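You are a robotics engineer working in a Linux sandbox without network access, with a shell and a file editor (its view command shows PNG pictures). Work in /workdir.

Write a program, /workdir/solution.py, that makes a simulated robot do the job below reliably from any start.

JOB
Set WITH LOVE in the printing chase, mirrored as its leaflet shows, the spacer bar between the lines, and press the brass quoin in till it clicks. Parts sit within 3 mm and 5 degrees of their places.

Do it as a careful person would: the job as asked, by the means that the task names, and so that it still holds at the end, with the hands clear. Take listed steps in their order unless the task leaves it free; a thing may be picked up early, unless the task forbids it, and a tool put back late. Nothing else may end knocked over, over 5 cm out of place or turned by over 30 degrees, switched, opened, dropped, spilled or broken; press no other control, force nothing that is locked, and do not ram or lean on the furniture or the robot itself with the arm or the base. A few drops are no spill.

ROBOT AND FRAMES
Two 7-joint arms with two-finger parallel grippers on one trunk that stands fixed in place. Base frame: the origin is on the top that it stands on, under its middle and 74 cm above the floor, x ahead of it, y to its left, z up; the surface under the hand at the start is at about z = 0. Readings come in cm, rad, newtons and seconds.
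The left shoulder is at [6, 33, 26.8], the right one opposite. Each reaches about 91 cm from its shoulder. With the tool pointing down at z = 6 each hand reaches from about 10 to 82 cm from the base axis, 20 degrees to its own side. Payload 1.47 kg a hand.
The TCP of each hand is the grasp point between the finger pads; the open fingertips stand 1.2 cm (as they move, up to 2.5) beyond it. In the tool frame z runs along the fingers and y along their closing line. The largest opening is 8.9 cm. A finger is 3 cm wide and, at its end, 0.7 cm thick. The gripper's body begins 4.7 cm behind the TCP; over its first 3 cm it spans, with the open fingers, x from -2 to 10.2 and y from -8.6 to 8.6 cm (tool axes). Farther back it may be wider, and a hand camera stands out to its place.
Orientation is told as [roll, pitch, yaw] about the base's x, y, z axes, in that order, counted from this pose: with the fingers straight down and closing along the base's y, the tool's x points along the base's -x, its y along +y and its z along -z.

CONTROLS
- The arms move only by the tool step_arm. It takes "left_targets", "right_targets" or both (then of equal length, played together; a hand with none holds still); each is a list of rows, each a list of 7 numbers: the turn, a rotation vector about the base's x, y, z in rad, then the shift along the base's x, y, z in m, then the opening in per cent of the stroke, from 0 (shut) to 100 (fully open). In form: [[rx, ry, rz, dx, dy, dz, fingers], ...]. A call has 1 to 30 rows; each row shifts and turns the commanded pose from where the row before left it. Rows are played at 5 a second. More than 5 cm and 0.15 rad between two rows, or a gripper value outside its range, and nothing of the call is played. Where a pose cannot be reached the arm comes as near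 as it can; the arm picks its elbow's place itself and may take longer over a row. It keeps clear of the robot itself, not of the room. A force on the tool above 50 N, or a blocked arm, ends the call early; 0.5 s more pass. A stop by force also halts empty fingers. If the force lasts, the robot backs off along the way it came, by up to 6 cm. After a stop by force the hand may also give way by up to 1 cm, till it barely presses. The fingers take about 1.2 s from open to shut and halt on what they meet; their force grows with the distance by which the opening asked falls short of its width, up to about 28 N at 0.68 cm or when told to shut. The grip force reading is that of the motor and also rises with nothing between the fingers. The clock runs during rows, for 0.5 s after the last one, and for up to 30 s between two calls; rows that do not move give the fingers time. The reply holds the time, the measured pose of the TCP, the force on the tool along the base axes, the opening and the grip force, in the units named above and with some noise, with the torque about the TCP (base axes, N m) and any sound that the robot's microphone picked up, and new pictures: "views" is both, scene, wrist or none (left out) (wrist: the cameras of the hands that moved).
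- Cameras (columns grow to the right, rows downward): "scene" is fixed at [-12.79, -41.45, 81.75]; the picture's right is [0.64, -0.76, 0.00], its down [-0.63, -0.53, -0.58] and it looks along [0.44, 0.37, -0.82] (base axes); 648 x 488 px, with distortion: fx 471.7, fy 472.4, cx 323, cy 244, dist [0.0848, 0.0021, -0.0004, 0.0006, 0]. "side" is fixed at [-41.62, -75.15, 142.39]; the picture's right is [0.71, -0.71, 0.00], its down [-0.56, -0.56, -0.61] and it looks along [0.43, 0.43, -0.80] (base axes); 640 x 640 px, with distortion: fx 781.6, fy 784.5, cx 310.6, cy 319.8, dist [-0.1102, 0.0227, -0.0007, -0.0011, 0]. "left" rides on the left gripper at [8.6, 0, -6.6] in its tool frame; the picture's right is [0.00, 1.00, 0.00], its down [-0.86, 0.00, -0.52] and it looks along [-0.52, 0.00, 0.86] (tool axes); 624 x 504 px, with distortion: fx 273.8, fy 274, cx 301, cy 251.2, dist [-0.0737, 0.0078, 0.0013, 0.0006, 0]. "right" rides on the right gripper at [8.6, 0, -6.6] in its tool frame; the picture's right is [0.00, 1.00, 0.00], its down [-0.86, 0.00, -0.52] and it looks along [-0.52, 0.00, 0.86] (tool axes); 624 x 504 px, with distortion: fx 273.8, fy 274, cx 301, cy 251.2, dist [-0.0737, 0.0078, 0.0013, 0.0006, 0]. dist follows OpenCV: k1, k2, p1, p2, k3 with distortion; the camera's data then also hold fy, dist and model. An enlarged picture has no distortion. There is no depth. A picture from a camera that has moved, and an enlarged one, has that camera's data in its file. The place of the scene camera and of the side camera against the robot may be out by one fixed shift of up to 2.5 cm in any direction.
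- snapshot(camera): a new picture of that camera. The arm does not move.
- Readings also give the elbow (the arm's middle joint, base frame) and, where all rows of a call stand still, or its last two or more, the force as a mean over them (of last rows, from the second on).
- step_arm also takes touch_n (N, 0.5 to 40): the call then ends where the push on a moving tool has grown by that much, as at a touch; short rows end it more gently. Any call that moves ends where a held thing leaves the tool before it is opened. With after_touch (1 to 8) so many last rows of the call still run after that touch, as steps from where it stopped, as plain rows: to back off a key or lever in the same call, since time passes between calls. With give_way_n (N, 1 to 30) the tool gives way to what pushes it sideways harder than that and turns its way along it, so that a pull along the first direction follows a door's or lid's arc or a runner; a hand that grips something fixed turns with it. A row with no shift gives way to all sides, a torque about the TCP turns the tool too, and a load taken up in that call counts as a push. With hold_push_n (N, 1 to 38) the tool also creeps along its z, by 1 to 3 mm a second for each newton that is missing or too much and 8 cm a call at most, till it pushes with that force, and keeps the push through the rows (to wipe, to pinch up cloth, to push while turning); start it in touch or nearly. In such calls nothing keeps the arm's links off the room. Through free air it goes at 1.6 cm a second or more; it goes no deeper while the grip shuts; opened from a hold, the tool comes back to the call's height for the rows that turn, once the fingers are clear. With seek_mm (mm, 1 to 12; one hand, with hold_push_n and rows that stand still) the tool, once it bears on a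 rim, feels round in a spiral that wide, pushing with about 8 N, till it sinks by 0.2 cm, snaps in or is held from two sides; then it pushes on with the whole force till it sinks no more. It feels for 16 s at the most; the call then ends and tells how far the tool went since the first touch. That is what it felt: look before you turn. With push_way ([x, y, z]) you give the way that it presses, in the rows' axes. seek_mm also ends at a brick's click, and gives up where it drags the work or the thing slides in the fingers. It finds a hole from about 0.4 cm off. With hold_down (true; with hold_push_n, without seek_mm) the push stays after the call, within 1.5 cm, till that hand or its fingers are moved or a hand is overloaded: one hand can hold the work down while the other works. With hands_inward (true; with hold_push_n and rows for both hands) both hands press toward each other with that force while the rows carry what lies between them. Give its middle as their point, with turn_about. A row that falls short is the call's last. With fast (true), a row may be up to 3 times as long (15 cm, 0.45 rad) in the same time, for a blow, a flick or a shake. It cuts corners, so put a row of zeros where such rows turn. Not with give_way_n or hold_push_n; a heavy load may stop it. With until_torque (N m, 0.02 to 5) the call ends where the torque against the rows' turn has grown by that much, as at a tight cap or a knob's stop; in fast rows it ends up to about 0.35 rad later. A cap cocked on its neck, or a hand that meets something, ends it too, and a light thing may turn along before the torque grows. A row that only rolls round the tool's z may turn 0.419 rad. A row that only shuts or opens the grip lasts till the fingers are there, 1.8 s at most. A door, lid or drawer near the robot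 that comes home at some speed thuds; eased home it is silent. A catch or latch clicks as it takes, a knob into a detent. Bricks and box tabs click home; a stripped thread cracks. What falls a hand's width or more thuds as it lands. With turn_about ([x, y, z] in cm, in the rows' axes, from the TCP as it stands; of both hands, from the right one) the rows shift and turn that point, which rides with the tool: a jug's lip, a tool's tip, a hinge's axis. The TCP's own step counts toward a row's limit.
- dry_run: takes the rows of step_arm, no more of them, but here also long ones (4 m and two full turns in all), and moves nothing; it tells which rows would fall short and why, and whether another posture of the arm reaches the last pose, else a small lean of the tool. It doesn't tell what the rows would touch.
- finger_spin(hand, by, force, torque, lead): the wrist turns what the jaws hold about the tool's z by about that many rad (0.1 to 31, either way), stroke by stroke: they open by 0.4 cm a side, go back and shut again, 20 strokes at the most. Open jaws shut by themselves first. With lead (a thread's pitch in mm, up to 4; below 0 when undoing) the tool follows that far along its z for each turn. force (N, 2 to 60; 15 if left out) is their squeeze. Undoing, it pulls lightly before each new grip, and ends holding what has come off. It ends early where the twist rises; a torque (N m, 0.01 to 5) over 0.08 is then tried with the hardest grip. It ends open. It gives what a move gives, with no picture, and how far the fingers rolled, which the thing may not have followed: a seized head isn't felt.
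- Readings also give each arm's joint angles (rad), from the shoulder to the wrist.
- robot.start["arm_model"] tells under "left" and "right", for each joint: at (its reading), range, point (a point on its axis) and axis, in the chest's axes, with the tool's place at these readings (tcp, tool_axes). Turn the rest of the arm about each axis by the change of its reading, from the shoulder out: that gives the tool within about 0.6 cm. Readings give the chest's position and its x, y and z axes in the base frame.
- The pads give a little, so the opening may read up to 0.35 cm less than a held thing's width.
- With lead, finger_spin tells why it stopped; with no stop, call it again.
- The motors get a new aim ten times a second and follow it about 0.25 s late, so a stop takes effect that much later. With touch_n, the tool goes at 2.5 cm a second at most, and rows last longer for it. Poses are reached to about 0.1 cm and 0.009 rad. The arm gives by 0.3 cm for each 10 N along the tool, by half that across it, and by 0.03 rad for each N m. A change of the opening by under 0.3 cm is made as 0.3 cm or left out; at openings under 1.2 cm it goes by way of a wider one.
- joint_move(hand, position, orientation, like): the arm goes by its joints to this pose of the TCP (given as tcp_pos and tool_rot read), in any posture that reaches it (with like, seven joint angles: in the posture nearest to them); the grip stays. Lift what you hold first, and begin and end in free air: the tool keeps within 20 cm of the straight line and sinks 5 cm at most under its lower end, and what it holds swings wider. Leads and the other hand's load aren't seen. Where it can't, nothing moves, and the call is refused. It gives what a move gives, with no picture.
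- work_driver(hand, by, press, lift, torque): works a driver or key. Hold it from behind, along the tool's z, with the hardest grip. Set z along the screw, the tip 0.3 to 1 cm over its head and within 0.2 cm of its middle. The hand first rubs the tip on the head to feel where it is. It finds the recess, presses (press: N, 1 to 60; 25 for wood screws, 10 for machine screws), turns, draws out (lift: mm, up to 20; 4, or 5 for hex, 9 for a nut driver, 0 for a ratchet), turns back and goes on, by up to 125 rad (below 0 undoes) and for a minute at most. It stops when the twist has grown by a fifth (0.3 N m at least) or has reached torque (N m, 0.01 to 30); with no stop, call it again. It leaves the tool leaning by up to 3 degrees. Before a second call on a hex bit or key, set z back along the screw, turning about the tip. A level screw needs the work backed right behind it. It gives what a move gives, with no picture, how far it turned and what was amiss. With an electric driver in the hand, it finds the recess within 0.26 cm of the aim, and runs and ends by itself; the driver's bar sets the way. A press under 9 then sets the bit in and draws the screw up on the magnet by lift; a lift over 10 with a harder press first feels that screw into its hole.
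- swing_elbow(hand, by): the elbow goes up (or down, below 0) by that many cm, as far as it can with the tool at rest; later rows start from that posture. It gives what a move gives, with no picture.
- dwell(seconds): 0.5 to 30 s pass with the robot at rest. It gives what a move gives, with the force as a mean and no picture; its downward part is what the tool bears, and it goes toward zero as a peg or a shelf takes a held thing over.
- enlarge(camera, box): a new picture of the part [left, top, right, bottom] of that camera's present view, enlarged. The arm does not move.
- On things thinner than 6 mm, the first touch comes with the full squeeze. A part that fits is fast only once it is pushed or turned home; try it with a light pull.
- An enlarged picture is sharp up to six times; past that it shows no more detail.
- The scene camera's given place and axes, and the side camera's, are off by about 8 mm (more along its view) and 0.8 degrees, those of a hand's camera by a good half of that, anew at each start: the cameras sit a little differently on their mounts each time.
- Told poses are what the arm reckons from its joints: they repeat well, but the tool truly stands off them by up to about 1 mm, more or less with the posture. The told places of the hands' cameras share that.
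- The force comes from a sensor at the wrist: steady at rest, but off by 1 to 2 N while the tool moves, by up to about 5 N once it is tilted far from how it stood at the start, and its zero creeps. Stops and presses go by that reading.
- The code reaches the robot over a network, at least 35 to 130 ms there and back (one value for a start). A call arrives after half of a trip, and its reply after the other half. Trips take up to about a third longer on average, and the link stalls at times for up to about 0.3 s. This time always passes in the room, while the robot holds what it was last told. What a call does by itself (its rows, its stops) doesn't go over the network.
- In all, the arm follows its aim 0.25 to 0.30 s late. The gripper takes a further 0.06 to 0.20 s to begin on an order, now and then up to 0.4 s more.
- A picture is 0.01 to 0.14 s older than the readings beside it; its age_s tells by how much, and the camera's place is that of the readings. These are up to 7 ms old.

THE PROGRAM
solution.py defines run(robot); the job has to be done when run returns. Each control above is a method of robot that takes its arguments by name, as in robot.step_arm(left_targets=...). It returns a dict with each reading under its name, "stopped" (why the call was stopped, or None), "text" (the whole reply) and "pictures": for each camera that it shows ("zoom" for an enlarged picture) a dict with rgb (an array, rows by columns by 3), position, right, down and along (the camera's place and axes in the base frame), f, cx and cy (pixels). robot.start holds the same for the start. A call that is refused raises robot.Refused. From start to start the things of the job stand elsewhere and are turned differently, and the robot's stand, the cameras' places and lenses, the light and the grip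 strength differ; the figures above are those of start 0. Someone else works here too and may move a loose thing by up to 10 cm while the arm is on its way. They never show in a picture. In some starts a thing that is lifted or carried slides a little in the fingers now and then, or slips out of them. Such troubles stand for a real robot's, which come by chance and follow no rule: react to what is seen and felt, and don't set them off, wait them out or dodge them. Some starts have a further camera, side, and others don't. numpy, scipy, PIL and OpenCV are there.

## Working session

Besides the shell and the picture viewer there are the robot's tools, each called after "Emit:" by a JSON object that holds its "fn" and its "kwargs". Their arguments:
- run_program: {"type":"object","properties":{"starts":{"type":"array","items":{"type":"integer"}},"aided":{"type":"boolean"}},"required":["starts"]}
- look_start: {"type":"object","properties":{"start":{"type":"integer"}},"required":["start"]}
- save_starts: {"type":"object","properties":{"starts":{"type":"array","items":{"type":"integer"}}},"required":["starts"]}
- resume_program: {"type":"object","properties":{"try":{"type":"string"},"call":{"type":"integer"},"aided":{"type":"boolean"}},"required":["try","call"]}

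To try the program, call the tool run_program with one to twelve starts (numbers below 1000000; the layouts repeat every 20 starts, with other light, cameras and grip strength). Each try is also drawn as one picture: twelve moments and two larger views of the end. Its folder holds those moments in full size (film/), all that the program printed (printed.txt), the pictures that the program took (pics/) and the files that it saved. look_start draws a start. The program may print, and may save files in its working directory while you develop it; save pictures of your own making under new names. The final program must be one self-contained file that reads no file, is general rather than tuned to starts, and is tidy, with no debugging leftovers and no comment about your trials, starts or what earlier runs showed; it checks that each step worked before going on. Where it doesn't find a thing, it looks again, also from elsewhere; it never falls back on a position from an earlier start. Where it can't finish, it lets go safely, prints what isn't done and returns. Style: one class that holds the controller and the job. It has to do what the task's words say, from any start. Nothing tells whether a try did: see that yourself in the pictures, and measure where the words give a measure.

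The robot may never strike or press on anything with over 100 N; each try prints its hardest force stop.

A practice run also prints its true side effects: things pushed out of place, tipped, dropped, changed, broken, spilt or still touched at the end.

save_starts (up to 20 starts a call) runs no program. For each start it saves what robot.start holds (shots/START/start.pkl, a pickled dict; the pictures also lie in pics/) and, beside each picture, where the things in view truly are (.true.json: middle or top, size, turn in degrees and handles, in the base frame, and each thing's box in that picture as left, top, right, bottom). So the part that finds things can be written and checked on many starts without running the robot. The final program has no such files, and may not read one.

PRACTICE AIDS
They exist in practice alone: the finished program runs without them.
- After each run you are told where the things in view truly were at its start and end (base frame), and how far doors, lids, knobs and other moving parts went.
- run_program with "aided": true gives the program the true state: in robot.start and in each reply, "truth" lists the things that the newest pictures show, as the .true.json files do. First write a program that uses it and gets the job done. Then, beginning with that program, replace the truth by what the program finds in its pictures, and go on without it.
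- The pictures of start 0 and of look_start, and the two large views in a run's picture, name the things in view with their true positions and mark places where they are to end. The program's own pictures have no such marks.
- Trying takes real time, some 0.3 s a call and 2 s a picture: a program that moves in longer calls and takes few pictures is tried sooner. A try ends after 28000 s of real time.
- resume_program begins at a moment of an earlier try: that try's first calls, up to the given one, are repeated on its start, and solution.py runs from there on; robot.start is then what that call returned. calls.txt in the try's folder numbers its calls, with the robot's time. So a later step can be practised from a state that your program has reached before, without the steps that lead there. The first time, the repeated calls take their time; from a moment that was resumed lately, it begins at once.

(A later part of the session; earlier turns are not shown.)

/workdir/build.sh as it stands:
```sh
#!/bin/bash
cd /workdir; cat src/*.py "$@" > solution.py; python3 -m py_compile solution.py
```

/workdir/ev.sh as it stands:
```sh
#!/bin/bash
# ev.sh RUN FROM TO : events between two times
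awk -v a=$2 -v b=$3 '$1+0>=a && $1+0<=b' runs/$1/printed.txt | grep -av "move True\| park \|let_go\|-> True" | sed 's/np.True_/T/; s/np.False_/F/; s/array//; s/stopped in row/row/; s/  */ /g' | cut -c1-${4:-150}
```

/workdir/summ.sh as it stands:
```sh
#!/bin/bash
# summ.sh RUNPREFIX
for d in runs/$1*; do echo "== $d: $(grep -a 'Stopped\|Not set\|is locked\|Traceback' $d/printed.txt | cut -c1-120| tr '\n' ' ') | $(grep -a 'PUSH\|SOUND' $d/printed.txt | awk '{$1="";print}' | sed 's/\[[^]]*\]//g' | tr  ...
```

Emit:
{"fn": "run_program", "kwargs": {"starts": [606,702,704,707,708,709,710,711,715,717,719,726]}}

```text
start 606: the program ran to its end; ended at 743 s after 583 calls; force stops 0; side effects: none; picture: runs/034_start606/film.png
truly, at the start (base frame, cm): wooden w letter middle [34.3, 34.8, 1.8], turned 155.0 degrees; wooden i letter middle [38.8, -4.2, 1.8], turned 23.0 degrees; wooden t letter middle [30.3, -6.4, 1.8], turned -149.0 degrees; wooden h letter middle [31.4, 25.9, 1.8], turned -128.0 degrees; wooden l letter middle [20.2, -23.2, 1.8], turned -69.0 degrees; wooden o letter middle [16.9, 21.1, 1.2], turned -82.0 degrees; wooden v letter middle [31.7, -14.2, 1.8], turned -58.0 degrees; wooden e letter middle [38.1, 20.4, 1.8], turned 17.0 degrees; brown spacer bar middle [40.0, -14.0, 1.3], turned -90.0 degrees; brass spring quoin middle [40.0, 30.0, 1.6], turned 0.0 degrees; wooden u letter middle [25.0, -14.3, 1.8], turned -88.0 degrees; iron printing chase middle [30.0, 8.0, 1.5], turned -90.0 degrees; greeting leaflet middle [59.0, 17.8, 13.3], turned -86.0 degrees; type project board middle [32.0, 8.0, 0.3], turned -90.0 degrees; wooden y letter middle [25.0, 37.1, 1.8], turned -89.0 degrees
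truly, at the end (base frame, cm): wooden w letter middle [32.5, 3.8, 2.5], turned -90.0 degrees; wooden i letter middle [32.5, 6.5, 2.5], turned 90.0 degrees; wooden t letter middle [32.5, 8.5, 2.5], turned -90.0 degrees; wooden h letter middle [32.5, 11.2, 2.5], turned 90.0 degrees; wooden l letter middle [27.6, 3.0, 2.5], turned -90.0 degrees; wooden o letter middle [27.6, 5.6, 2.5], turned 90.0 degrees; wooden v letter middle [27.6, 8.6, 2.5], turned -90.0 degrees; wooden e letter middle [27.7, 11.4, 2.5], turned -90.0 degrees; brown spacer bar middle [30.1, 7.2, 2.0], turned -90.0 degrees; brass spring quoin middle [30.0, 13.4, 2.3], turned -90.0 degrees; tea towel middle [39.5, -63.6, 1.6], its own corners [[37.0, -56.3, 0.1], [26.7, -65.9, 0.1], [51.2, -68.9, 0.4], [44.3, -52.0, 0.2]], 28% lying open; wooden y letter middle [25.0, 37.1, 1.8], turned -89.0 degrees; sealed card blank case middle [59.0, 81.0, 4.7], turned -93.0 degrees

start 702: the program ran to its end; ended at 804 s after 638 calls; force stops 0; side effects: none; picture: runs/034_start702/film.png
truly, at the start (base frame, cm): wooden w letter middle [26.0, 27.0, 1.8], turned -51.0 degrees; wooden i letter middle [36.5, -9.6, 1.8], turned 102.0 degrees; wooden t letter middle [20.0, -12.5, 1.8], turned -86.0 degrees; wooden h letter middle [29.1, 35.8, 1.8], turned 45.0 degrees; wooden l letter middle [17.8, -28.4, 1.8], turned -22.0 degrees; wooden o letter middle [15.8, 17.6, 1.8], turned 140.0 degrees; wooden v letter middle [26.9, -26.2, 1.8], turned 100.0 degrees; wooden e letter middle [39.8, 13.9, 1.6], turned -105.0 degrees; brown spacer bar middle [35.0, -19.0, 1.3], turned -90.0 degrees; brass spring quoin middle [35.0, 25.0, 1.6], turned 0.0 degrees; greeting leaflet middle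 [53.9, -3.5, 13.3], turned -92.0 degrees; wooden u letter middle [20.0, -19.3, 1.8], turned -88.0 degrees; type project board middle [27.0, 3.0, 0.3], turned -90.0 degrees; iron printing chase middle [25.0, 3.0, 1.5], turned -90.0 degrees; dispenser leaflet middle [58.4, 3.0, 79.3], turned -90.0 degrees
truly, at the end (base frame, cm): wooden w letter middle [27.5, -1.2, 2.5], turned -90.0 degrees; wooden i letter middle [27.5, 1.5, 2.5], turned 90.0 degrees; wooden t letter middle [27.5, 3.5, 2.5], turned -90.0 degrees; wooden h letter middle [27.5, 6.2, 2.5], turned -90.0 degrees; wooden l letter middle [22.6, -2.0, 2.5], turned -90.0 degrees; wooden o letter middle [22.6, 0.6, 2.5], turned 90.0 degrees; wooden v letter middle [22.6, 3.6, 2.5], turned -90.0 degrees; wooden e letter middle [22.6, 6.4, 2.5], turned -90.0 degrees; brown spacer bar middle [25.1, 2.2, 2.0], turned 90.0 degrees; brass spring quoin middle [25.0, 8.4, 2.3], turned -90.0 degrees; tea towel middle [34.5, -68.6, 1.6], its own corners [[32.0, -61.3, 0.1], [21.7, -70.9, 0.1], [46.2, -73.9, 0.4], [39.3, -57.0, 0.2]], 28% lying open; sealed card blank case middle [54.0, 76.0, 4.7], turned -93.0 degrees; wooden y letter middle [20.0, 32.1, 1.8], turned -89.0 degrees; wooden u letter middle [20.0, -19.3, 1.8], turned -88.0 degrees

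start 704: the program ran to its end; ended at 909 s after 814 calls; force stops 0; side effects: none; picture: runs/034_start704/film.png
truly, at the start (base frame, cm): wooden w letter middle [33.8, 28.2, 1.8], turned -57.0 degrees; wooden i letter middle [47.9, 3.8, 1.2], turned 136.0 degrees; wooden t letter middle [45.2, -21.6, 1.5], turned 137.0 degrees; wooden h letter middle [38.7, 40.9, 1.2], turned 63.0 degrees; wooden l letter middle [13.8, -24.5, 1.2], turned 107.0 degrees; wooden o letter middle [18.8, 21.8, 1.5], turned -171.0 degrees; wooden v letter middle [22.8, -9.9, 1.8], turned 1.0 degrees; wooden e letter middle [45.8, 11.2, 1.5], turned -59.0 degrees; brown spacer bar middle [40.0, -19.0, 1.3], turned -90.0 degrees; brass spring quoin middle [41.7, 24.0, 1.3], turned -167.0 degrees; iron printing chase middle [30.0, 3.0, 1.5], turned -90.0 degrees; type project board middle [32.0, 3.0, 0.3], turned -90.0 degrees; greeting leaflet middle [61.5, -0.1, 13.3], turned -90.0 degrees; wooden u letter middle [25.0, -19.3, 1.8], turned -88.0 degrees; wooden y letter middle [25.0, 32.1, 1.8], turned -89.0 degrees
truly, at the end (base frame, cm): wooden w letter middle [32.5, -1.2, 2.5], turned -90.0 degrees; wooden i letter middle [32.5, 1.5, 2.5], turned 90.0 degrees; wooden t letter middle [32.5, 3.5, 2.5], turned -90.0 degrees; wooden h letter middle [32.5, 6.2, 2.5], turned -90.0 degrees; wooden l letter middle [27.7, -2.0, 2.5], turned -90.0 degrees; wooden o letter middle [27.7, 0.6, 2.5], turned -90.0 degrees; wooden v letter middle [27.7, 3.6, 2.5], turned -90.0 degrees; wooden e letter middle [27.7, 6.4, 2.5], turned -90.0 degrees; brown spacer bar middle [30.1, 2.2, 2.0], turned -90.0 degrees; brass spring quoin middle [30.0, 8.4, 2.3],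 turned 90.0 degrees; tea towel middle [39.5, -68.6, 1.6], its own corners [[37.0, -61.3, 0.1], [26.7, -70.9, 0.1], [51.2, -73.9, 0.4], [44.3, -57.0, 0.2]], 28% lying open; wooden y letter middle [25.0, 32.1, 1.8], turned -89.0 degrees; sealed card blank case middle [59.0, 76.0, 4.7], turned -93.0 degrees; wooden u letter middle [25.0, -19.3, 1.8], turned -88.0 degrees

start 707: the program ran to its end; ended at 832 s after 588 calls; force stops 0; side effects: none; picture: runs/034_start707/film.png
truly, at the start (base frame, cm): wooden w letter middle [33.6, 34.5, 1.8], turned 115.0 degrees; wooden i letter middle [45.8, -15.0, 1.2], turned -64.0 degrees; wooden t letter middle [28.5, -34.0, 1.2], turned -53.0 degrees; wooden h letter middle [23.4, 23.9, 1.8], turned -163.0 degrees; wooden l letter middle [11.9, -21.2, 1.2], turned 151.0 degrees; wooden o letter middle [16.7, 7.7, 1.2], turned -117.0 degrees; wooden v letter middle [33.2, -25.0, 1.8], turned 4.0 degrees; wooden e letter middle [46.2, 16.6, 1.3], turned -3.0 degrees; brown spacer bar middle [40.0, -19.0, 1.3], turned -90.0 degrees; brass spring quoin middle [40.0, 25.0, 1.6], turned 0.0 degrees; greeting leaflet middle [59.2, 0.6, 13.3], turned -89.0 degrees; iron printing chase middle [30.0, 3.0, 1.5], turned -90.0 degrees; type project board middle [32.0, 3.0, 0.3], turned -90.0 degrees; wooden u letter middle [25.0, -19.3, 1.8], turned -88.0 degrees; tea towel middle [39.5, -68.6, 1.6], its own corners [[37.0, -61.3, 0.1], [26.7, -70.9, 0.1], [51.2, -73.9, 0.4], [44.3, -57.0, 0.2]], 28% lying open; dispenser leaflet middle [63.4, 3.0, 79.3], turned -90.0 degrees
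truly, at the end (base frame, cm): wooden w letter middle [32.5, -1.2, 2.5], turned -90.0 degrees; wooden i letter middle [32.5, 1.5, 2.5], turned -90.0 degrees; wooden t letter middle [32.5, 3.5, 2.5], turned -90.0 degrees; wooden h letter middle [32.5, 6.2, 2.5], turned -90.0 degrees; wooden l letter middle [27.6, -2.0, 2.5], turned -90.0 degrees; wooden o letter middle [27.6, 0.6, 2.5], turned -90.0 degrees; wooden v letter middle [27.7, 3.6, 2.5], turned -90.0 degrees; wooden e letter middle [27.7, 6.4, 2.5], turned -90.0 degrees; brown spacer bar middle [30.1, 2.2, 2.0], turned -90.0 degrees; brass spring quoin middle [30.0, 8.4, 2.3], turned -91.0 degrees; tea towel middle [39.5, -68.6, 1.6], its own corners [[37.0, -61.3, 0.1], [26.7, -70.9, 0.1], [51.2, -73.9, 0.4], [44.3, -57.0, 0.2]], 28% lying open; wooden y letter middle [25.0, 32.1, 1.8], turned -89.0 degrees; sealed card blank case middle [59.0, 76.0, 4.7], turned -93.0 degrees; wooden u letter middle [25.0, -19.3, 1.8], turned -88.0 degrees

start 708: the program ran to its end; ended at 675 s after 510 calls; force stops 0; side effects: none; picture: runs/034_start708/film.png
truly, at the start (base frame, cm): wooden w letter middle [33.3, 44.9, 1.8], turned -99.0 degrees; wooden i letter middle [32.9, -3.2, 1.8], turned 82.0 degrees; wooden t letter middle [29.6, -20.8, 1.6], turned -158.0 degrees; wooden h letter middle [31.9, 27.4, 1.8], turned -44.0 degrees; wooden l letter middle [19.6, -9.0, 1.7], turned 102.0 degrees; wooden o letter middle [21.2, 30.5, 1.8], turned -22.0 degrees; wooden v letter middle [36.6, -19.3, 1.8], turned -151.0 degrees; wooden e letter middle [44.8, 4.4, 1.6], turned 124.0 degrees; brown spacer bar middle [40.0, -9.0, 1.3], turned -90.0 degrees; brass spring quoin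 middle [40.0, 35.0, 1.6], turned 0.0 degrees; wooden u letter middle [25.0, -9.3, 1.8], turned -88.0 degrees; iron printing chase middle [30.0, 13.0, 1.5], turned -90.0 degrees; greeting leaflet middle [58.4, 8.8, 13.3], turned -89.0 degrees; type project board middle [32.0, 13.0, 0.3], turned -90.0 degrees; wooden y letter middle [25.0, 42.1, 1.8], turned -89.0 degrees
truly, at the end (base frame, cm): wooden w letter middle [32.5, 8.8, 2.5], turned -90.0 degrees; wooden i letter middle [32.5, 11.5, 2.5], turned 90.0 degrees; wooden t letter middle [32.5, 13.5, 2.5], turned -90.0 degrees; wooden h letter middle [32.5, 16.2, 2.5], turned -90.0 degrees; wooden l letter middle [27.6, 8.0, 2.5], turned -90.0 degrees; wooden o letter middle [27.7, 10.6, 2.5], turned 90.0 degrees; wooden v letter middle [27.6, 13.6, 2.5], turned -90.0 degrees; wooden e letter middle [27.6, 16.4, 2.5], turned -90.0 degrees; brown spacer bar middle [30.1, 12.2, 2.0], turned -90.0 degrees; brass spring quoin middle [30.0, 18.4, 2.3], turned -90.0 degrees; tea towel middle [39.5, -58.6, 1.6], its own corners [[37.0, -51.3, 0.1], [26.7, -60.9, 0.1], [51.2, -63.9, 0.4], [44.3, -47.0, 0.2]], 28% lying open; wooden y letter middle [25.0, 42.1, 1.8], turned -89.0 degrees; sealed card blank case middle [59.0, 86.0, 4.7], turned -93.0 degrees

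start 709: the program ran to its end; ended at 667 s after 535 calls; force stops 0; side effects: none; picture: runs/034_start709/film.png
truly, at the start (base frame, cm): wooden w letter middle [40.8, 33.7, 1.8], turned 158.0 degrees; wooden i letter middle [43.5, 11.7, 1.8], turned 29.0 degrees; wooden t letter middle [19.1, -6.6, 1.6], turned -164.0 degrees; wooden h letter middle [31.4, 35.6, 1.8], turned 96.0 degrees; wooden l letter middle [19.6, -28.7, 1.7], turned 39.0 degrees; wooden o letter middle [16.8, 14.0, 1.2], turned 115.0 degrees; wooden v letter middle [30.6, -9.8, 1.8], turned 158.0 degrees; wooden e letter middle [37.8, 16.0, 1.8], turned 28.0 degrees; brown spacer bar middle [40.0, -19.0, 1.3], turned -90.0 degrees; brass spring quoin middle [40.0, 25.0, 1.6], turned 0.0 degrees; greeting leaflet middle [59.5, 0.7, 13.3], turned -91.0 degrees; wooden u letter middle [25.0, -19.3, 1.8], turned -88.0 degrees; iron printing chase middle [30.0, 3.0, 1.5], turned -90.0 degrees; type project board middle [32.0, 3.0, 0.3], turned -90.0 degrees; wooden y letter middle [25.0, 32.1, 1.8], turned -89.0 degrees
truly, at the end (base frame, cm): wooden w letter middle [32.5, -1.2, 2.5], turned -90.0 degrees; wooden i letter middle [32.5, 1.5, 2.5], turned -90.0 degrees; wooden t letter middle [32.5, 3.5, 2.5], turned -90.0 degrees; wooden h letter middle [32.5, 6.2, 2.5], turned -90.0 degrees; wooden l letter middle [27.7, -2.1, 2.5], turned -90.0 degrees; wooden o letter middle [27.6, 0.6, 2.5], turned 90.0 degrees; wooden v letter middle [27.7, 3.6, 2.5], turned -90.0 degrees; wooden e letter middle [27.7, 6.3, 2.5], turned -90.0 degrees; brown spacer bar middle [30.1, 2.2, 2.0], turned -90.0 degrees; brass spring quoin middle [30.0, 8.4, 2.3], turned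 -90.0 degrees; tea towel middle [39.5, -68.6, 1.6], its own corners [[37.0, -61.3, 0.1], [26.7, -70.9, 0.1], [51.2, -73.9, 0.4], [44.3, -57.1, 0.2]], 28% lying open; wooden y letter middle [25.0, 32.1, 1.8], turned -89.0 degrees; sealed card blank case middle [59.0, 76.0, 4.7], turned -93.0 degrees; wooden u letter middle [25.0, -19.3, 1.8], turned -88.0 degrees

start 710: the program ran to its end; ended at 645 s after 498 calls; force stops 0; side effects: none; picture: runs/034_start710/film.png
truly, at the start (base frame, cm): wooden w letter middle [42.8, 39.4, 1.2], turned -167.0 degrees; wooden i letter middle [43.4, -5.4, 1.8], turned 99.0 degrees; wooden t letter middle [20.3, -11.2, 1.8], turned -170.0 degrees; wooden h letter middle [30.7, 17.0, 1.8], turned -137.0 degrees; wooden l letter middle [23.1, -28.9, 1.8], turned -136.0 degrees; wooden o letter middle [22.5, 20.6, 1.8], turned -175.0 degrees; wooden v letter middle [29.4, -29.1, 1.8], turned -117.0 degrees; wooden e letter middle [41.4, 4.6, 1.8], turned -133.0 degrees; brown spacer bar middle [40.0, -19.0, 1.3], turned -90.0 degrees; brass spring quoin middle [40.0, 25.0, 1.6], turned 0.0 degrees; iron printing chase middle [30.0, 3.0, 1.5], turned -90.0 degrees; type project board middle [32.0, 3.0, 0.3], turned -90.0 degrees; greeting leaflet middle [58.3, -3.2, 13.3], turned -87.0 degrees; wooden u letter middle [25.0, -19.3, 1.8], turned -88.0 degrees; wooden y letter middle [25.0, 32.1, 1.8], turned -89.0 degrees
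truly, at the end (base frame, cm): wooden w letter middle [32.5, -1.2, 2.5], turned -90.0 degrees; wooden i letter middle [32.5, 1.5, 2.5], turned 90.0 degrees; wooden t letter middle [32.5, 3.5, 2.5], turned -90.0 degrees; wooden h letter middle [32.5, 6.2, 2.5], turned 90.0 degrees; wooden l letter middle [27.7, -2.0, 2.5], turned -90.0 degrees; wooden o letter middle [27.6, 0.6, 2.5], turned 90.0 degrees; wooden v letter middle [27.7, 3.6, 2.5], turned -90.0 degrees; wooden e letter middle [27.6, 6.4, 2.5], turned -90.0 degrees; brown spacer bar middle [30.1, 2.2, 2.0], turned -90.0 degrees; brass spring quoin middle [30.0, 8.4, 2.3], turned -90.0 degrees; tea towel middle [39.5, -68.6, 1.6], its own corners [[37.0, -61.3, 0.1], [26.7, -70.9, 0.1], [51.2, -73.9, 0.4], [44.3, -57.0, 0.2]], 28% lying open; wooden y letter middle [25.0, 32.1, 1.8], turned -89.0 degrees; sealed card blank case middle [59.0, 76.0, 4.7], turned -93.0 degrees; wooden u letter middle [25.0, -19.3, 1.8], turned -88.0 degrees

start 711: the program ran to its end; ended at 990 s after 696 calls; force stops 0; side effects: none; picture: runs/034_start711/film.png
truly, at the start (base frame, cm): wooden w letter middle [29.3, 29.5, 1.8], turned 38.0 degrees; wooden i letter middle [40.4, 14.9, 1.8], turned -20.0 degrees; wooden t letter middle [31.9, -2.4, 1.8], turned -64.0 degrees; wooden h letter middle [21.5, 35.3, 1.8], turned -110.0 degrees; wooden l letter middle [28.8, -14.4, 1.8], turned 143.0 degrees; wooden o letter middle [18.7, 21.3, 1.5], turned -166.0 degrees; wooden v letter middle [33.1, -20.4, 1.7], turned -55.0 degrees; wooden e letter middle [44.8, 26.2, 1.6], turned -173.0 degrees; brown spacer bar middle [40.0, -9.0, 1.3], turned -90.0 degrees; brass spring quoin middle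 [40.0, 35.0, 1.6], turned 0.0 degrees; greeting leaflet middle [58.6, 4.6, 13.3], turned -90.0 degrees; iron printing chase middle [30.0, 13.0, 1.5], turned -90.0 degrees; type project board middle [32.0, 13.0, 0.3], turned -90.0 degrees; wooden u letter middle [25.0, -9.3, 1.8], turned -88.0 degrees; wooden y letter middle [25.0, 42.1, 1.8], turned -89.0 degrees
truly, at the end (base frame, cm): wooden w letter middle [32.5, 8.8, 2.5], turned -90.0 degrees; wooden i letter middle [32.5, 11.5, 2.5], turned -90.0 degrees; wooden t letter middle [32.5, 13.5, 2.5], turned -90.0 degrees; wooden h letter middle [32.5, 16.2, 2.5], turned -90.0 degrees; wooden l letter middle [27.7, 8.0, 2.5], turned -90.0 degrees; wooden o letter middle [27.7, 10.6, 2.5], turned 90.0 degrees; wooden v letter middle [27.7, 13.6, 2.5], turned -90.0 degrees; wooden e letter middle [27.7, 16.4, 2.5], turned -90.0 degrees; brown spacer bar middle [30.1, 12.2, 2.0], turned -90.0 degrees; brass spring quoin middle [30.0, 18.4, 2.3], turned -90.0 degrees; tea towel middle [39.5, -58.6, 1.6], its own corners [[37.0, -51.3, 0.1], [26.7, -60.9, 0.1], [51.2, -63.9, 0.4], [44.3, -47.0, 0.2]], 28% lying open; wooden y letter middle [25.0, 42.1, 1.8], turned -89.0 degrees; sealed card blank case middle [59.0, 86.0, 4.7], turned -93.0 degrees

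start 715: the program ran to its end; ended at 763 s after 612 calls; force stops 0; side effects: none; picture: runs/034_start715/film.png
truly, at the start (base frame, cm): wooden w letter middle [35.3, 37.0, 1.6], turned 137.0 degrees; wooden i letter middle [41.0, 0.8, 1.8], turned -59.0 degrees; wooden t letter middle [29.9, -29.1, 1.8], turned 37.0 degrees; wooden h letter middle [30.5, 27.6, 1.8], turned -112.0 degrees; wooden l letter middle [6.1, -21.6, 1.2], turned 125.0 degrees; wooden o letter middle [22.6, 18.9, 1.8], turned 179.0 degrees; wooden v letter middle [19.4, -4.3, 1.6], turned -74.0 degrees; wooden e letter middle [41.2, 11.3, 1.8], turned 23.0 degrees; brown spacer bar middle [41.3, -20.0, 1.3], turned -148.0 degrees; brass spring quoin middle [40.0, 25.0, 1.6], turned 0.0 degrees; greeting leaflet middle [59.5, 9.8, 13.3], turned -96.0 degrees; iron printing chase middle [30.0, 3.0, 1.5], turned -90.0 degrees; type project board middle [32.0, 3.0, 0.3], turned -90.0 degrees; wooden u letter middle [25.0, -19.3, 1.8], turned -88.0 degrees; wooden y letter middle [25.0, 32.1, 1.8], turned -89.0 degrees
truly, at the end (base frame, cm): wooden w letter middle [32.5, -1.2, 2.5], turned -90.0 degrees; wooden i letter middle [32.5, 1.5, 2.5], turned -90.0 degrees; wooden t letter middle [32.5, 3.5, 2.5], turned -90.0 degrees; wooden h letter middle [32.5, 6.2, 2.5], turned 90.0 degrees; wooden l letter middle [27.6, -2.0, 2.5], turned -90.0 degrees; wooden o letter middle [27.7, 0.6, 2.5], turned 90.0 degrees; wooden v letter middle [27.7, 3.6, 2.5], turned -90.0 degrees; wooden e letter middle [27.7, 6.4, 2.5], turned -90.0 degrees; brown spacer bar middle [30.1, 2.2, 2.0], turned -90.0 degrees; brass spring quoin middle [30.0, 8.4, 2.3], turned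 -91.0 degrees; tea towel middle [39.5, -68.6, 1.6], its own corners [[37.0, -61.3, 0.1], [26.7, -70.9, 0.1], [51.2, -73.9, 0.4], [44.3, -57.0, 0.2]], 28% lying open; wooden y letter middle [25.0, 32.1, 1.8], turned -89.0 degrees; sealed card blank case middle [59.0, 76.0, 4.7], turned -93.0 degrees; wooden u letter middle [25.0, -19.3, 1.8], turned -88.0 degrees

start 717: the program ran to its end; ended at 662 s after 515 calls; force stops 0; side effects: none; picture: runs/034_start717/film.png
truly, at the start (base frame, cm): wooden w letter middle [19.5, 22.3, 1.7], turned -11.0 degrees; wooden i letter middle [42.9, -8.2, 1.8], turned -90.0 degrees; wooden t letter middle [20.3, -4.0, 1.8], turned -170.0 degrees; wooden h letter middle [31.8, 33.9, 1.8], turned -5.0 degrees; wooden l letter middle [28.0, -29.0, 1.8], turned -155.0 degrees; wooden o letter middle [16.5, 4.2, 1.2], turned -78.0 degrees; wooden v letter middle [34.0, -31.2, 1.5], turned -89.0 degrees; wooden e letter middle [40.8, 5.6, 1.8], turned -78.0 degrees; brown spacer bar middle [41.4, -20.0, 1.3], turned -22.0 degrees; brass spring quoin middle [40.0, 25.0, 1.6], turned 0.0 degrees; greeting leaflet middle [57.3, 6.9, 13.3], turned -93.0 degrees; wooden u letter middle [25.0, -19.3, 1.8], turned -88.0 degrees; iron printing chase middle [30.0, 3.0, 1.5], turned -90.0 degrees; type project board middle [32.0, 3.0, 0.3], turned -90.0 degrees
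truly, at the end (base frame, cm): wooden w letter middle [32.5, -1.2, 2.5], turned -90.0 degrees; wooden i letter middle [32.5, 1.5, 2.5], turned -90.0 degrees; wooden t letter middle [32.5, 3.5, 2.5], turned -90.0 degrees; wooden h letter middle [32.5, 6.2, 2.5], turned -90.0 degrees; wooden l letter middle [27.6, -2.0, 2.5], turned -90.0 degrees; wooden o letter middle [27.6, 0.6, 2.5], turned -90.0 degrees; wooden v letter middle [27.6, 3.6, 2.5], turned -90.0 degrees; wooden e letter middle [27.7, 6.4, 2.5], turned -90.0 degrees; brown spacer bar middle [30.1, 2.2, 2.0], turned 90.0 degrees; brass spring quoin middle [30.0, 8.4, 2.3], turned -90.0 degrees; tea towel middle [39.5, -68.6, 1.6], its own corners [[37.0, -61.3, 0.1], [26.7, -70.9, 0.1], [51.2, -73.9, 0.4], [44.3, -57.0, 0.2]], 28% lying open; wooden y letter middle [25.0, 32.1, 1.8], turned -89.0 degrees; sealed card blank case middle [59.0, 76.0, 4.7], turned -93.0 degrees; wooden u letter middle [25.0, -19.3, 1.8], turned -88.0 degrees

start 719: the program ran to its end; ended at 684 s after 564 calls; force stops 0; side effects: none; picture: runs/034_start719/film.png
truly, at the start (base frame, cm): wooden w letter middle [30.4, 18.0, 1.8], turned 75.0 degrees; wooden i letter middle [43.7, -23.7, 1.8], turned 161.0 degrees; wooden t letter middle [28.5, -38.9, 1.2], turned -62.0 degrees; wooden h letter middle [19.1, -9.7, 1.6], turned 15.0 degrees; wooden l letter middle [13.6, -25.4, 1.2], turned 21.0 degrees; wooden o letter middle [18.9, 9.3, 1.6], turned 54.0 degrees; wooden v letter middle [44.8, -32.2, 1.6], turned -58.0 degrees; wooden e letter middle [43.4, 4.2, 1.8], turned 25.0 degrees; brown spacer bar middle [38.4, -25.9, 1.3], turned -108.0 degrees; brass spring quoin middle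 [40.0, 20.0, 1.6], turned 0.0 degrees; greeting leaflet middle [60.9, 5.7, 13.3], turned -92.0 degrees; type project board middle [32.0, -2.0, 0.3], turned -90.0 degrees; iron printing chase middle [30.0, -2.0, 1.5], turned -90.0 degrees; wooden u letter middle [25.0, -24.3, 1.8], turned -88.0 degrees; tea towel middle [39.5, -73.6, 1.6], its own corners [[37.0, -66.3, 0.1], [26.7, -75.9, 0.1], [51.2, -78.9, 0.4], [44.3, -62.1, 0.2]], 28% lying open
truly, at the end (base frame, cm): wooden w letter middle [32.5, -6.2, 2.5], turned -90.0 degrees; wooden i letter middle [32.5, -3.5, 2.5], turned -90.0 degrees; wooden t letter middle [32.4, -1.5, 2.5], turned -90.0 degrees; wooden h letter middle [32.5, 1.2, 2.5], turned 90.0 degrees; wooden l letter middle [27.6, -7.0, 2.5], turned -90.0 degrees; wooden o letter middle [27.6, -4.4, 2.5], turned 90.0 degrees; wooden v letter middle [27.6, -1.4, 2.5], turned -90.0 degrees; wooden e letter middle [27.6, 1.4, 2.5], turned -90.0 degrees; brown spacer bar middle [30.0, -2.8, 2.0], turned -90.0 degrees; brass spring quoin middle [30.0, 3.4, 2.3], turned -90.0 degrees; tea towel middle [39.5, -73.6, 1.6], its own corners [[37.0, -66.3, 0.1], [26.7, -75.9, 0.1], [51.2, -78.9, 0.4], [44.3, -62.1, 0.2]], 28% lying open; sealed card blank case middle [59.0, 71.0, 4.7], turned -93.0 degrees; wooden y letter middle [25.0, 27.1, 1.8], turned -89.0 degrees; wooden u letter middle [25.0, -24.3, 1.8], turned -88.0 degrees

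start 726: the program ran to its end; ended at 773 s after 581 calls; force stops 0; side effects: none; picture: runs/034_start726/film.png
truly, at the start (base frame, cm): wooden w letter middle [34.3, 34.8, 1.8], turned 155.0 degrees; wooden i letter middle [38.8, -4.2, 1.8], turned 23.0 degrees; wooden t letter middle [30.3, -6.4, 1.8], turned -149.0 degrees; wooden h letter middle [31.4, 25.9, 1.8], turned -128.0 degrees; wooden l letter middle [20.2, -23.2, 1.8], turned -69.0 degrees; wooden o letter middle [16.9, 21.1, 1.2], turned -82.0 degrees; wooden v letter middle [31.7, -14.2, 1.8], turned -58.0 degrees; wooden e letter middle [38.1, 20.4, 1.8], turned 17.0 degrees; brown spacer bar middle [40.0, -14.0, 1.3], turned -90.0 degrees; brass spring quoin middle [40.0, 30.0, 1.6], turned 0.0 degrees; greeting leaflet middle [59.0, 17.8, 13.3], turned -86.0 degrees; type project board middle [32.0, 8.0, 0.3], turned -90.0 degrees; iron printing chase middle [30.0, 8.0, 1.5], turned -90.0 degrees; wooden u letter middle [25.0, -14.3, 1.8], turned -88.0 degrees; wooden y letter middle [25.0, 37.1, 1.8], turned -89.0 degrees
truly, at the end (base frame, cm): wooden w letter middle [32.5, 3.8, 2.5], turned -90.0 degrees; wooden i letter middle [32.5, 6.5, 2.5], turned 90.0 degrees; wooden t letter middle [32.5, 8.5, 2.5], turned -90.0 degrees; wooden h letter middle [32.5, 11.2, 2.5], turned 90.0 degrees; wooden l letter middle [27.6, 2.9, 2.5], turned -90.0 degrees; wooden o letter middle [27.7, 5.6, 2.5], turned 90.0 degrees; wooden v letter middle [27.7, 8.6, 2.5], turned -90.0 degrees; wooden e letter middle [27.7, 11.3, 2.5], turned -90.0 degrees; brown spacer bar middle [30.1, 7.2, 2.0], turned -90.0 degrees; brass spring quoin middle [30.0, 13.4, 2.3], turned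 -90.0 degrees; tea towel middle [39.5, -63.6, 1.6], its own corners [[37.0, -56.3, 0.1], [26.7, -65.9, 0.1], [51.2, -68.9, 0.4], [44.3, -52.0, 0.2]], 28% lying open; wooden y letter middle [25.0, 37.1, 1.8], turned -89.0 degrees; sealed card blank case middle [59.0, 81.0, 4.7], turned -93.0 degrees
```

```bash
cd /workdir; ./summ.sh 034 | cut -c1-170; grep -a "cpu " runs/034*/printed.txt | awk '{printf "%s ",$2}'
```

```text
== runs/034_start606: WITH LOVE is set and the quoin is locked.  |  PUSH 15   snap;
   adv: W W I T H spacer spacer L O O V E quoin   set_in False: 0 overlook: 3 lost: 2 left: 0
== runs/034_start702: WITH LOVE is set and the quoin is locked.  |  PUSH 15   snap;
   adv: W I T H spacer spacer spacer L L O O V E E quoin   set_in False: 0 overlook: 4 lost: 1 left: 1
== runs/034_start704: WITH LOVE is set and the quoin is locked.  |  PUSH 15   snap;
   adv: W I T H spacer spacer L L O O O V E E quoin quoin quoin   set_in False: 0 overlook: 3 lost: 1 left: 1
== runs/034_start707: WITH LOVE is set and the quoin is locked.  |  PUSH 15   snap;
   adv: W I T H spacer spacer L L O V E E E quoin   set_in False: 0 overlook: 3 lost: 0 left: 0
== runs/034_start708: WITH LOVE is set and the quoin is locked.  |  PUSH 15   snap;
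   adv: W I T H spacer spacer L O V E E quoin   set_in False: 0 overlook: 3 lost: 0 left: 0
== runs/034_start709: WITH LOVE is set and the quoin is locked.  |  PUSH 15   snap;
   adv: W I T H spacer spacer L L O V E quoin   set_in False: 0 overlook: 4 lost: 0 left: 0
== runs/034_start710: WITH LOVE is set and the quoin is locked.  |  PUSH 15   snap;
   adv: W I T H spacer spacer L O V E E quoin   set_in False: 0 overlook: 3 lost: 0 left: 0
== runs/034_start711: WITH LOVE is set and the quoin is locked.  |  PUSH 15   snap;
   adv: W I T H T spacer spacer L O O V E E E E E E quoin   set_in False: 0 overlook: 4 lost: 1 left: 2
== runs/034_start715: WITH LOVE is set and the quoin is locked.  |  PUSH 15   snap;
   adv: W W I T H spacer spacer L L O V E quoin   set_in False: 0 overlook: 3 lost: 1 left: 0
== runs/034_start717: WITH LOVE is set and the quoin is locked.  |  PUSH 15   snap;
   adv: W W I T H spacer spacer L O V E quoin   set_in False: 0 overlook: 3 lost: 0 left: 0
== runs/034_start719: WITH LOVE is set and the quoin is locked.  |  SOUND heard: snap;
   adv: W I T H spacer spacer L L O V E quoin   set_in False: 0 overlook: 4 lost: 0 left: 0
== runs/034_start726: WITH LOVE is set and the quoin is locked.  |  PUSH 15   snap;
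   adv: W I T H spacer spacer L O O V E quoin   set_in False: 0 overlook: 3 lost: 0 left: 0
130 127 168 124 110 96 108 175 107 103 100 108 
```

```bash
cd /workdir; t=$(grep -a SOUND runs/034_start719/printed.txt | awk '{print int($1)}'); ./ev.sh 034_start719 $((t-45)) $((t+20)) 130 | grep -av "recheck #[0-9]* [A-Z] off\|DRY\|chase #"; echo; t=$(grep -a "advance E" runs/034_start711/printed.txt | head -1 | awk '{print int($1)}');  ./ev.sh 034_start711 $t 900 140 | grep -av "recheck #[0-9]* [A-Za-z]* off\|DRY\|chase #"
```

```text
 624.3 held #143 True (T, ([-0.23, 0.06, -0.04, -0.18, -2.45, -0.28])) open 7.88
 624.3 overlook left
 631.1 held #146 True (T, ([-0.03, 0.01, -0.01, -0.2 , -1.06, -0.08])) open 7.88
 644.1 move False row 5 (left hand) at [-6.78 0.08 4.22] miss [-0.05 0.07 0.13 0. 0. 0. ] F [-0.9, 0.0, 0.8] open 7.88
 649.9 recheck #151 quoin off [-0.05 0.04 -0. 0.15 -0.05 -0.01]
 649.9 press_quoin
 649.9 review left
 652.8 overlook left
 654.7 recheck #159 spacer off [ 0.05 -0.02 0. 0.16 -0.06 0.08]
 654.7 recheck #164 quoin off [-0.03 0.06 -0.01 0.16 -0.06 -0.05]
 666.7 SOUND heard: snap
 668.7 move False row 7 (left hand) at [-6.46 0.07 5.82] miss [0.04 0.01 0.84 0. 0.11 0.34] F [-0.5, -1.2, 0.3] open 0.0
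 668.7 review left
 670.0 overlook left
 673.5 recheck #172 spacer off [ 0.06 -0.03 0. 0.2 -0.02 0.13]
 673.5 recheck #177 quoin off [-0.03 -0.01 -0. 0.2 -0.02 0.02]

 621.2 advance E
 643.3 plan <E [45.1 26.3 1.39] yaw -172.4 tilt 27.6> (left, <aim0 open 4.8 gap 0.70 grip [0.65 0. 2.33]>, [33.02 34.97 1.77] yaw -90.0 tilt
 660.9 held #151 True (T, ([ 1.4 , 0. , -0.12, -0.44, 26.22, -0.06])) open 3.2
 660.9 set_aside left [33.02 34.97 1.77] yaw -90.0 tilt 0.0
 668.8 held #152 True (T, ([-0.5 , -0.06, 0.15, -0.22, -3.17, 0. ])) open 3.2
 673.7 move False row 12 (left hand at [-21.37 2.87 3.62] miss [-0.05 -0.05 0.38 -0.17 0.45 0.05] F [-0.7, 0.2, 2.3] open 3.2
 679.5 recheck #153 LOST <E [32.99 31.93 2.14] yaw -43.2 tilt 89.8>
 679.5 note #155 <H? [33. 32.83 1.98] yaw 81.0 tilt 90.0> share 1.00
 679.5 advance E
 679.5 survey [32.99 31.93 2.14] 26 16
 685.9 inspect <H? [33.01 32.83 1.98] yaw 71.6 tilt 90.0>
 694.9 note #162 <E [33.01 32.82 1.86] yaw 72.2 tilt 90.0> share 1.00
 694.9 plan <E [33.01 32.82 1.86] yaw 72.2 tilt 90.0> (left, <aim2 open 4.8 gap 0.53 grip [2.05 0. 1.79]>, [33.02 40.97 1.77] yaw 90.0 tilt 
 711.4 held #166 True (T, ([-0.01, -0.09, -0.05, 0.13, 0.69, 0.22])) open 3.2
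 711.4 set_aside left [33.02 40.97 1.77] yaw 90.0 tilt 0.0
 720.4 move False row 4 (left hand): the held thing left the tool; the comm at [-29.98 2.95 7.61] miss [-0.06 -0.03 0.05 -0.18 0.03 0.32] F 
 720.4 travel failed left [33.11 43. 7.51] yaw -89.5 tilt 66.6
 720.4 held #166 False None open 2.24
 720.4 advance E
 720.4 survey [32.97 40.92 0. ] 26 16
 723.8 note #170 <H? [33.19 43.65 1.68] yaw -93.3 tilt 89.2> share 1.00
 723.8 inspect <H? [33.19 43.65 1.68] yaw -93.3 tilt 89.2>
 734.7 note #171 <E [33.18 43.63 1.86] yaw -129.4 tilt 90.0> share 1.00
 734.7 plan <E [33.18 43.63 1.86] yaw -129.4 tilt 90.0> (left, <aim2 open 4.8 gap 0.53 grip [-2.05 0. 1.79]>, [33.02 40.97 1.77] yaw -90.0 t
 752.1 held #175 True (T, ([ 0.05, 0.08, 0.06, -0.15, -0.1 , -0.25])) open 3.2
 752.1 set_aside left [33.02 40.97 1.77] yaw -90.0 tilt 0.0
 756.5 move False row 16 (left hand): the held thing left the tool; the com at [-31.31 3.08 8.7 ] miss [ 0.07 1.33 1.04 16.95 76.61 53.63] F
 756.5 travel failed left [33.1 42.97 7.61] yaw -90.0 tilt 66.0
 756.5 held #175 False None open 2.19
 756.5 advance E
 756.5 survey [32.3 42.42 0. ] 26 16
 762.5 note #179 <E? [37.14 36.81 2.21] yaw -93.4 tilt 90.0> share 1.00
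 762.5 inspect <E? [37.14 36.81 2.21] yaw -93.4 tilt 90.0>
 777.5 note #180 <E [37.04 36.81 2.21] yaw -92.7 tilt 90.0> share 1.00
 788.8 plan <E [37.04 36.81 2.21] yaw -92.7 tilt 90.0> (left, <aim0 open 4.1 gap 0.80 grip [0. 2.09 0. ]>, [33.02 31.97 2.21] yaw 180.0 tilt
 813.0 held #184 True (T, ([ 0.07, -0.01, -0.09, 0.54, -0.05, -0.22])) open 2.48
 813.0 set_aside left [33.02 31.97 2.21] yaw 180.0 tilt 90.0
 817.7 held #185 True (T, ([ 0.06, -0.03, -0.1 , 0.17, -0.07, -0.14])) open 2.48
 822.7 move False row 12 (left hand at [-18.76 2.73 4.33] miss [ 0.04 -0.08 0.22 0. 0. 0. ] F [0.2, -0.4, 1.0] open 2.48
 828.6 advance E
 828.6 plan <E [33.01 31.96 2.21] yaw 180.0 tilt 90.0> (left, <aim2 open 4.1 gap 0.54 grip [0. 1.85 1.7 ]>, [33.02 40.97 1.77] yaw -0.0 tilt
 849.8 held #191 True (T, ([ 0.1 , 0.05, 0. , -0.23, -0.1 , -0.16])) open 2.48
 849.8 set_aside left [33.02 40.97 1.77] yaw -0.0 tilt 0.0
 858.7 held #192 True (T, ([-0.2 , 0.02, 0.09, -1.17, -0.22, -0.08])) open 2.48
 869.5 advance E
 869.5 plan <E [33.01 41.1 1.76] yaw 0.2 tilt 0.0> (left, <aim3 open 4.8 gap 0.80 grip [-0.59 0. 2.84]>, [27.8 16.37 2.44] yaw -89.8 tilt 0.
 887.2 held #198 True (T, ([ 0.06, -0.09, -0.01, 0.16, -0.18, -0.06])) open 3.2
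 887.2 set_in left [0. 0. 0.] yaw 0.0 tilt 0.0
 892.2 held #199 True (T, ([ 0.17, -0.02, -0.02, -0.05, 0.94, -0.05])) open 3.2
 898.0 move False row 9 (left hand) at [-4.19 -2.89 6.4 ] miss [-0.03 0.01 0.23 0. 0. 0. ] F [0.3, -0.3, 0.9] open 3.2
```

```bash
cd /workdir; cp -r src src_v25; ./build.sh devlog.py devdrop.py
```

```text
(no output)
```

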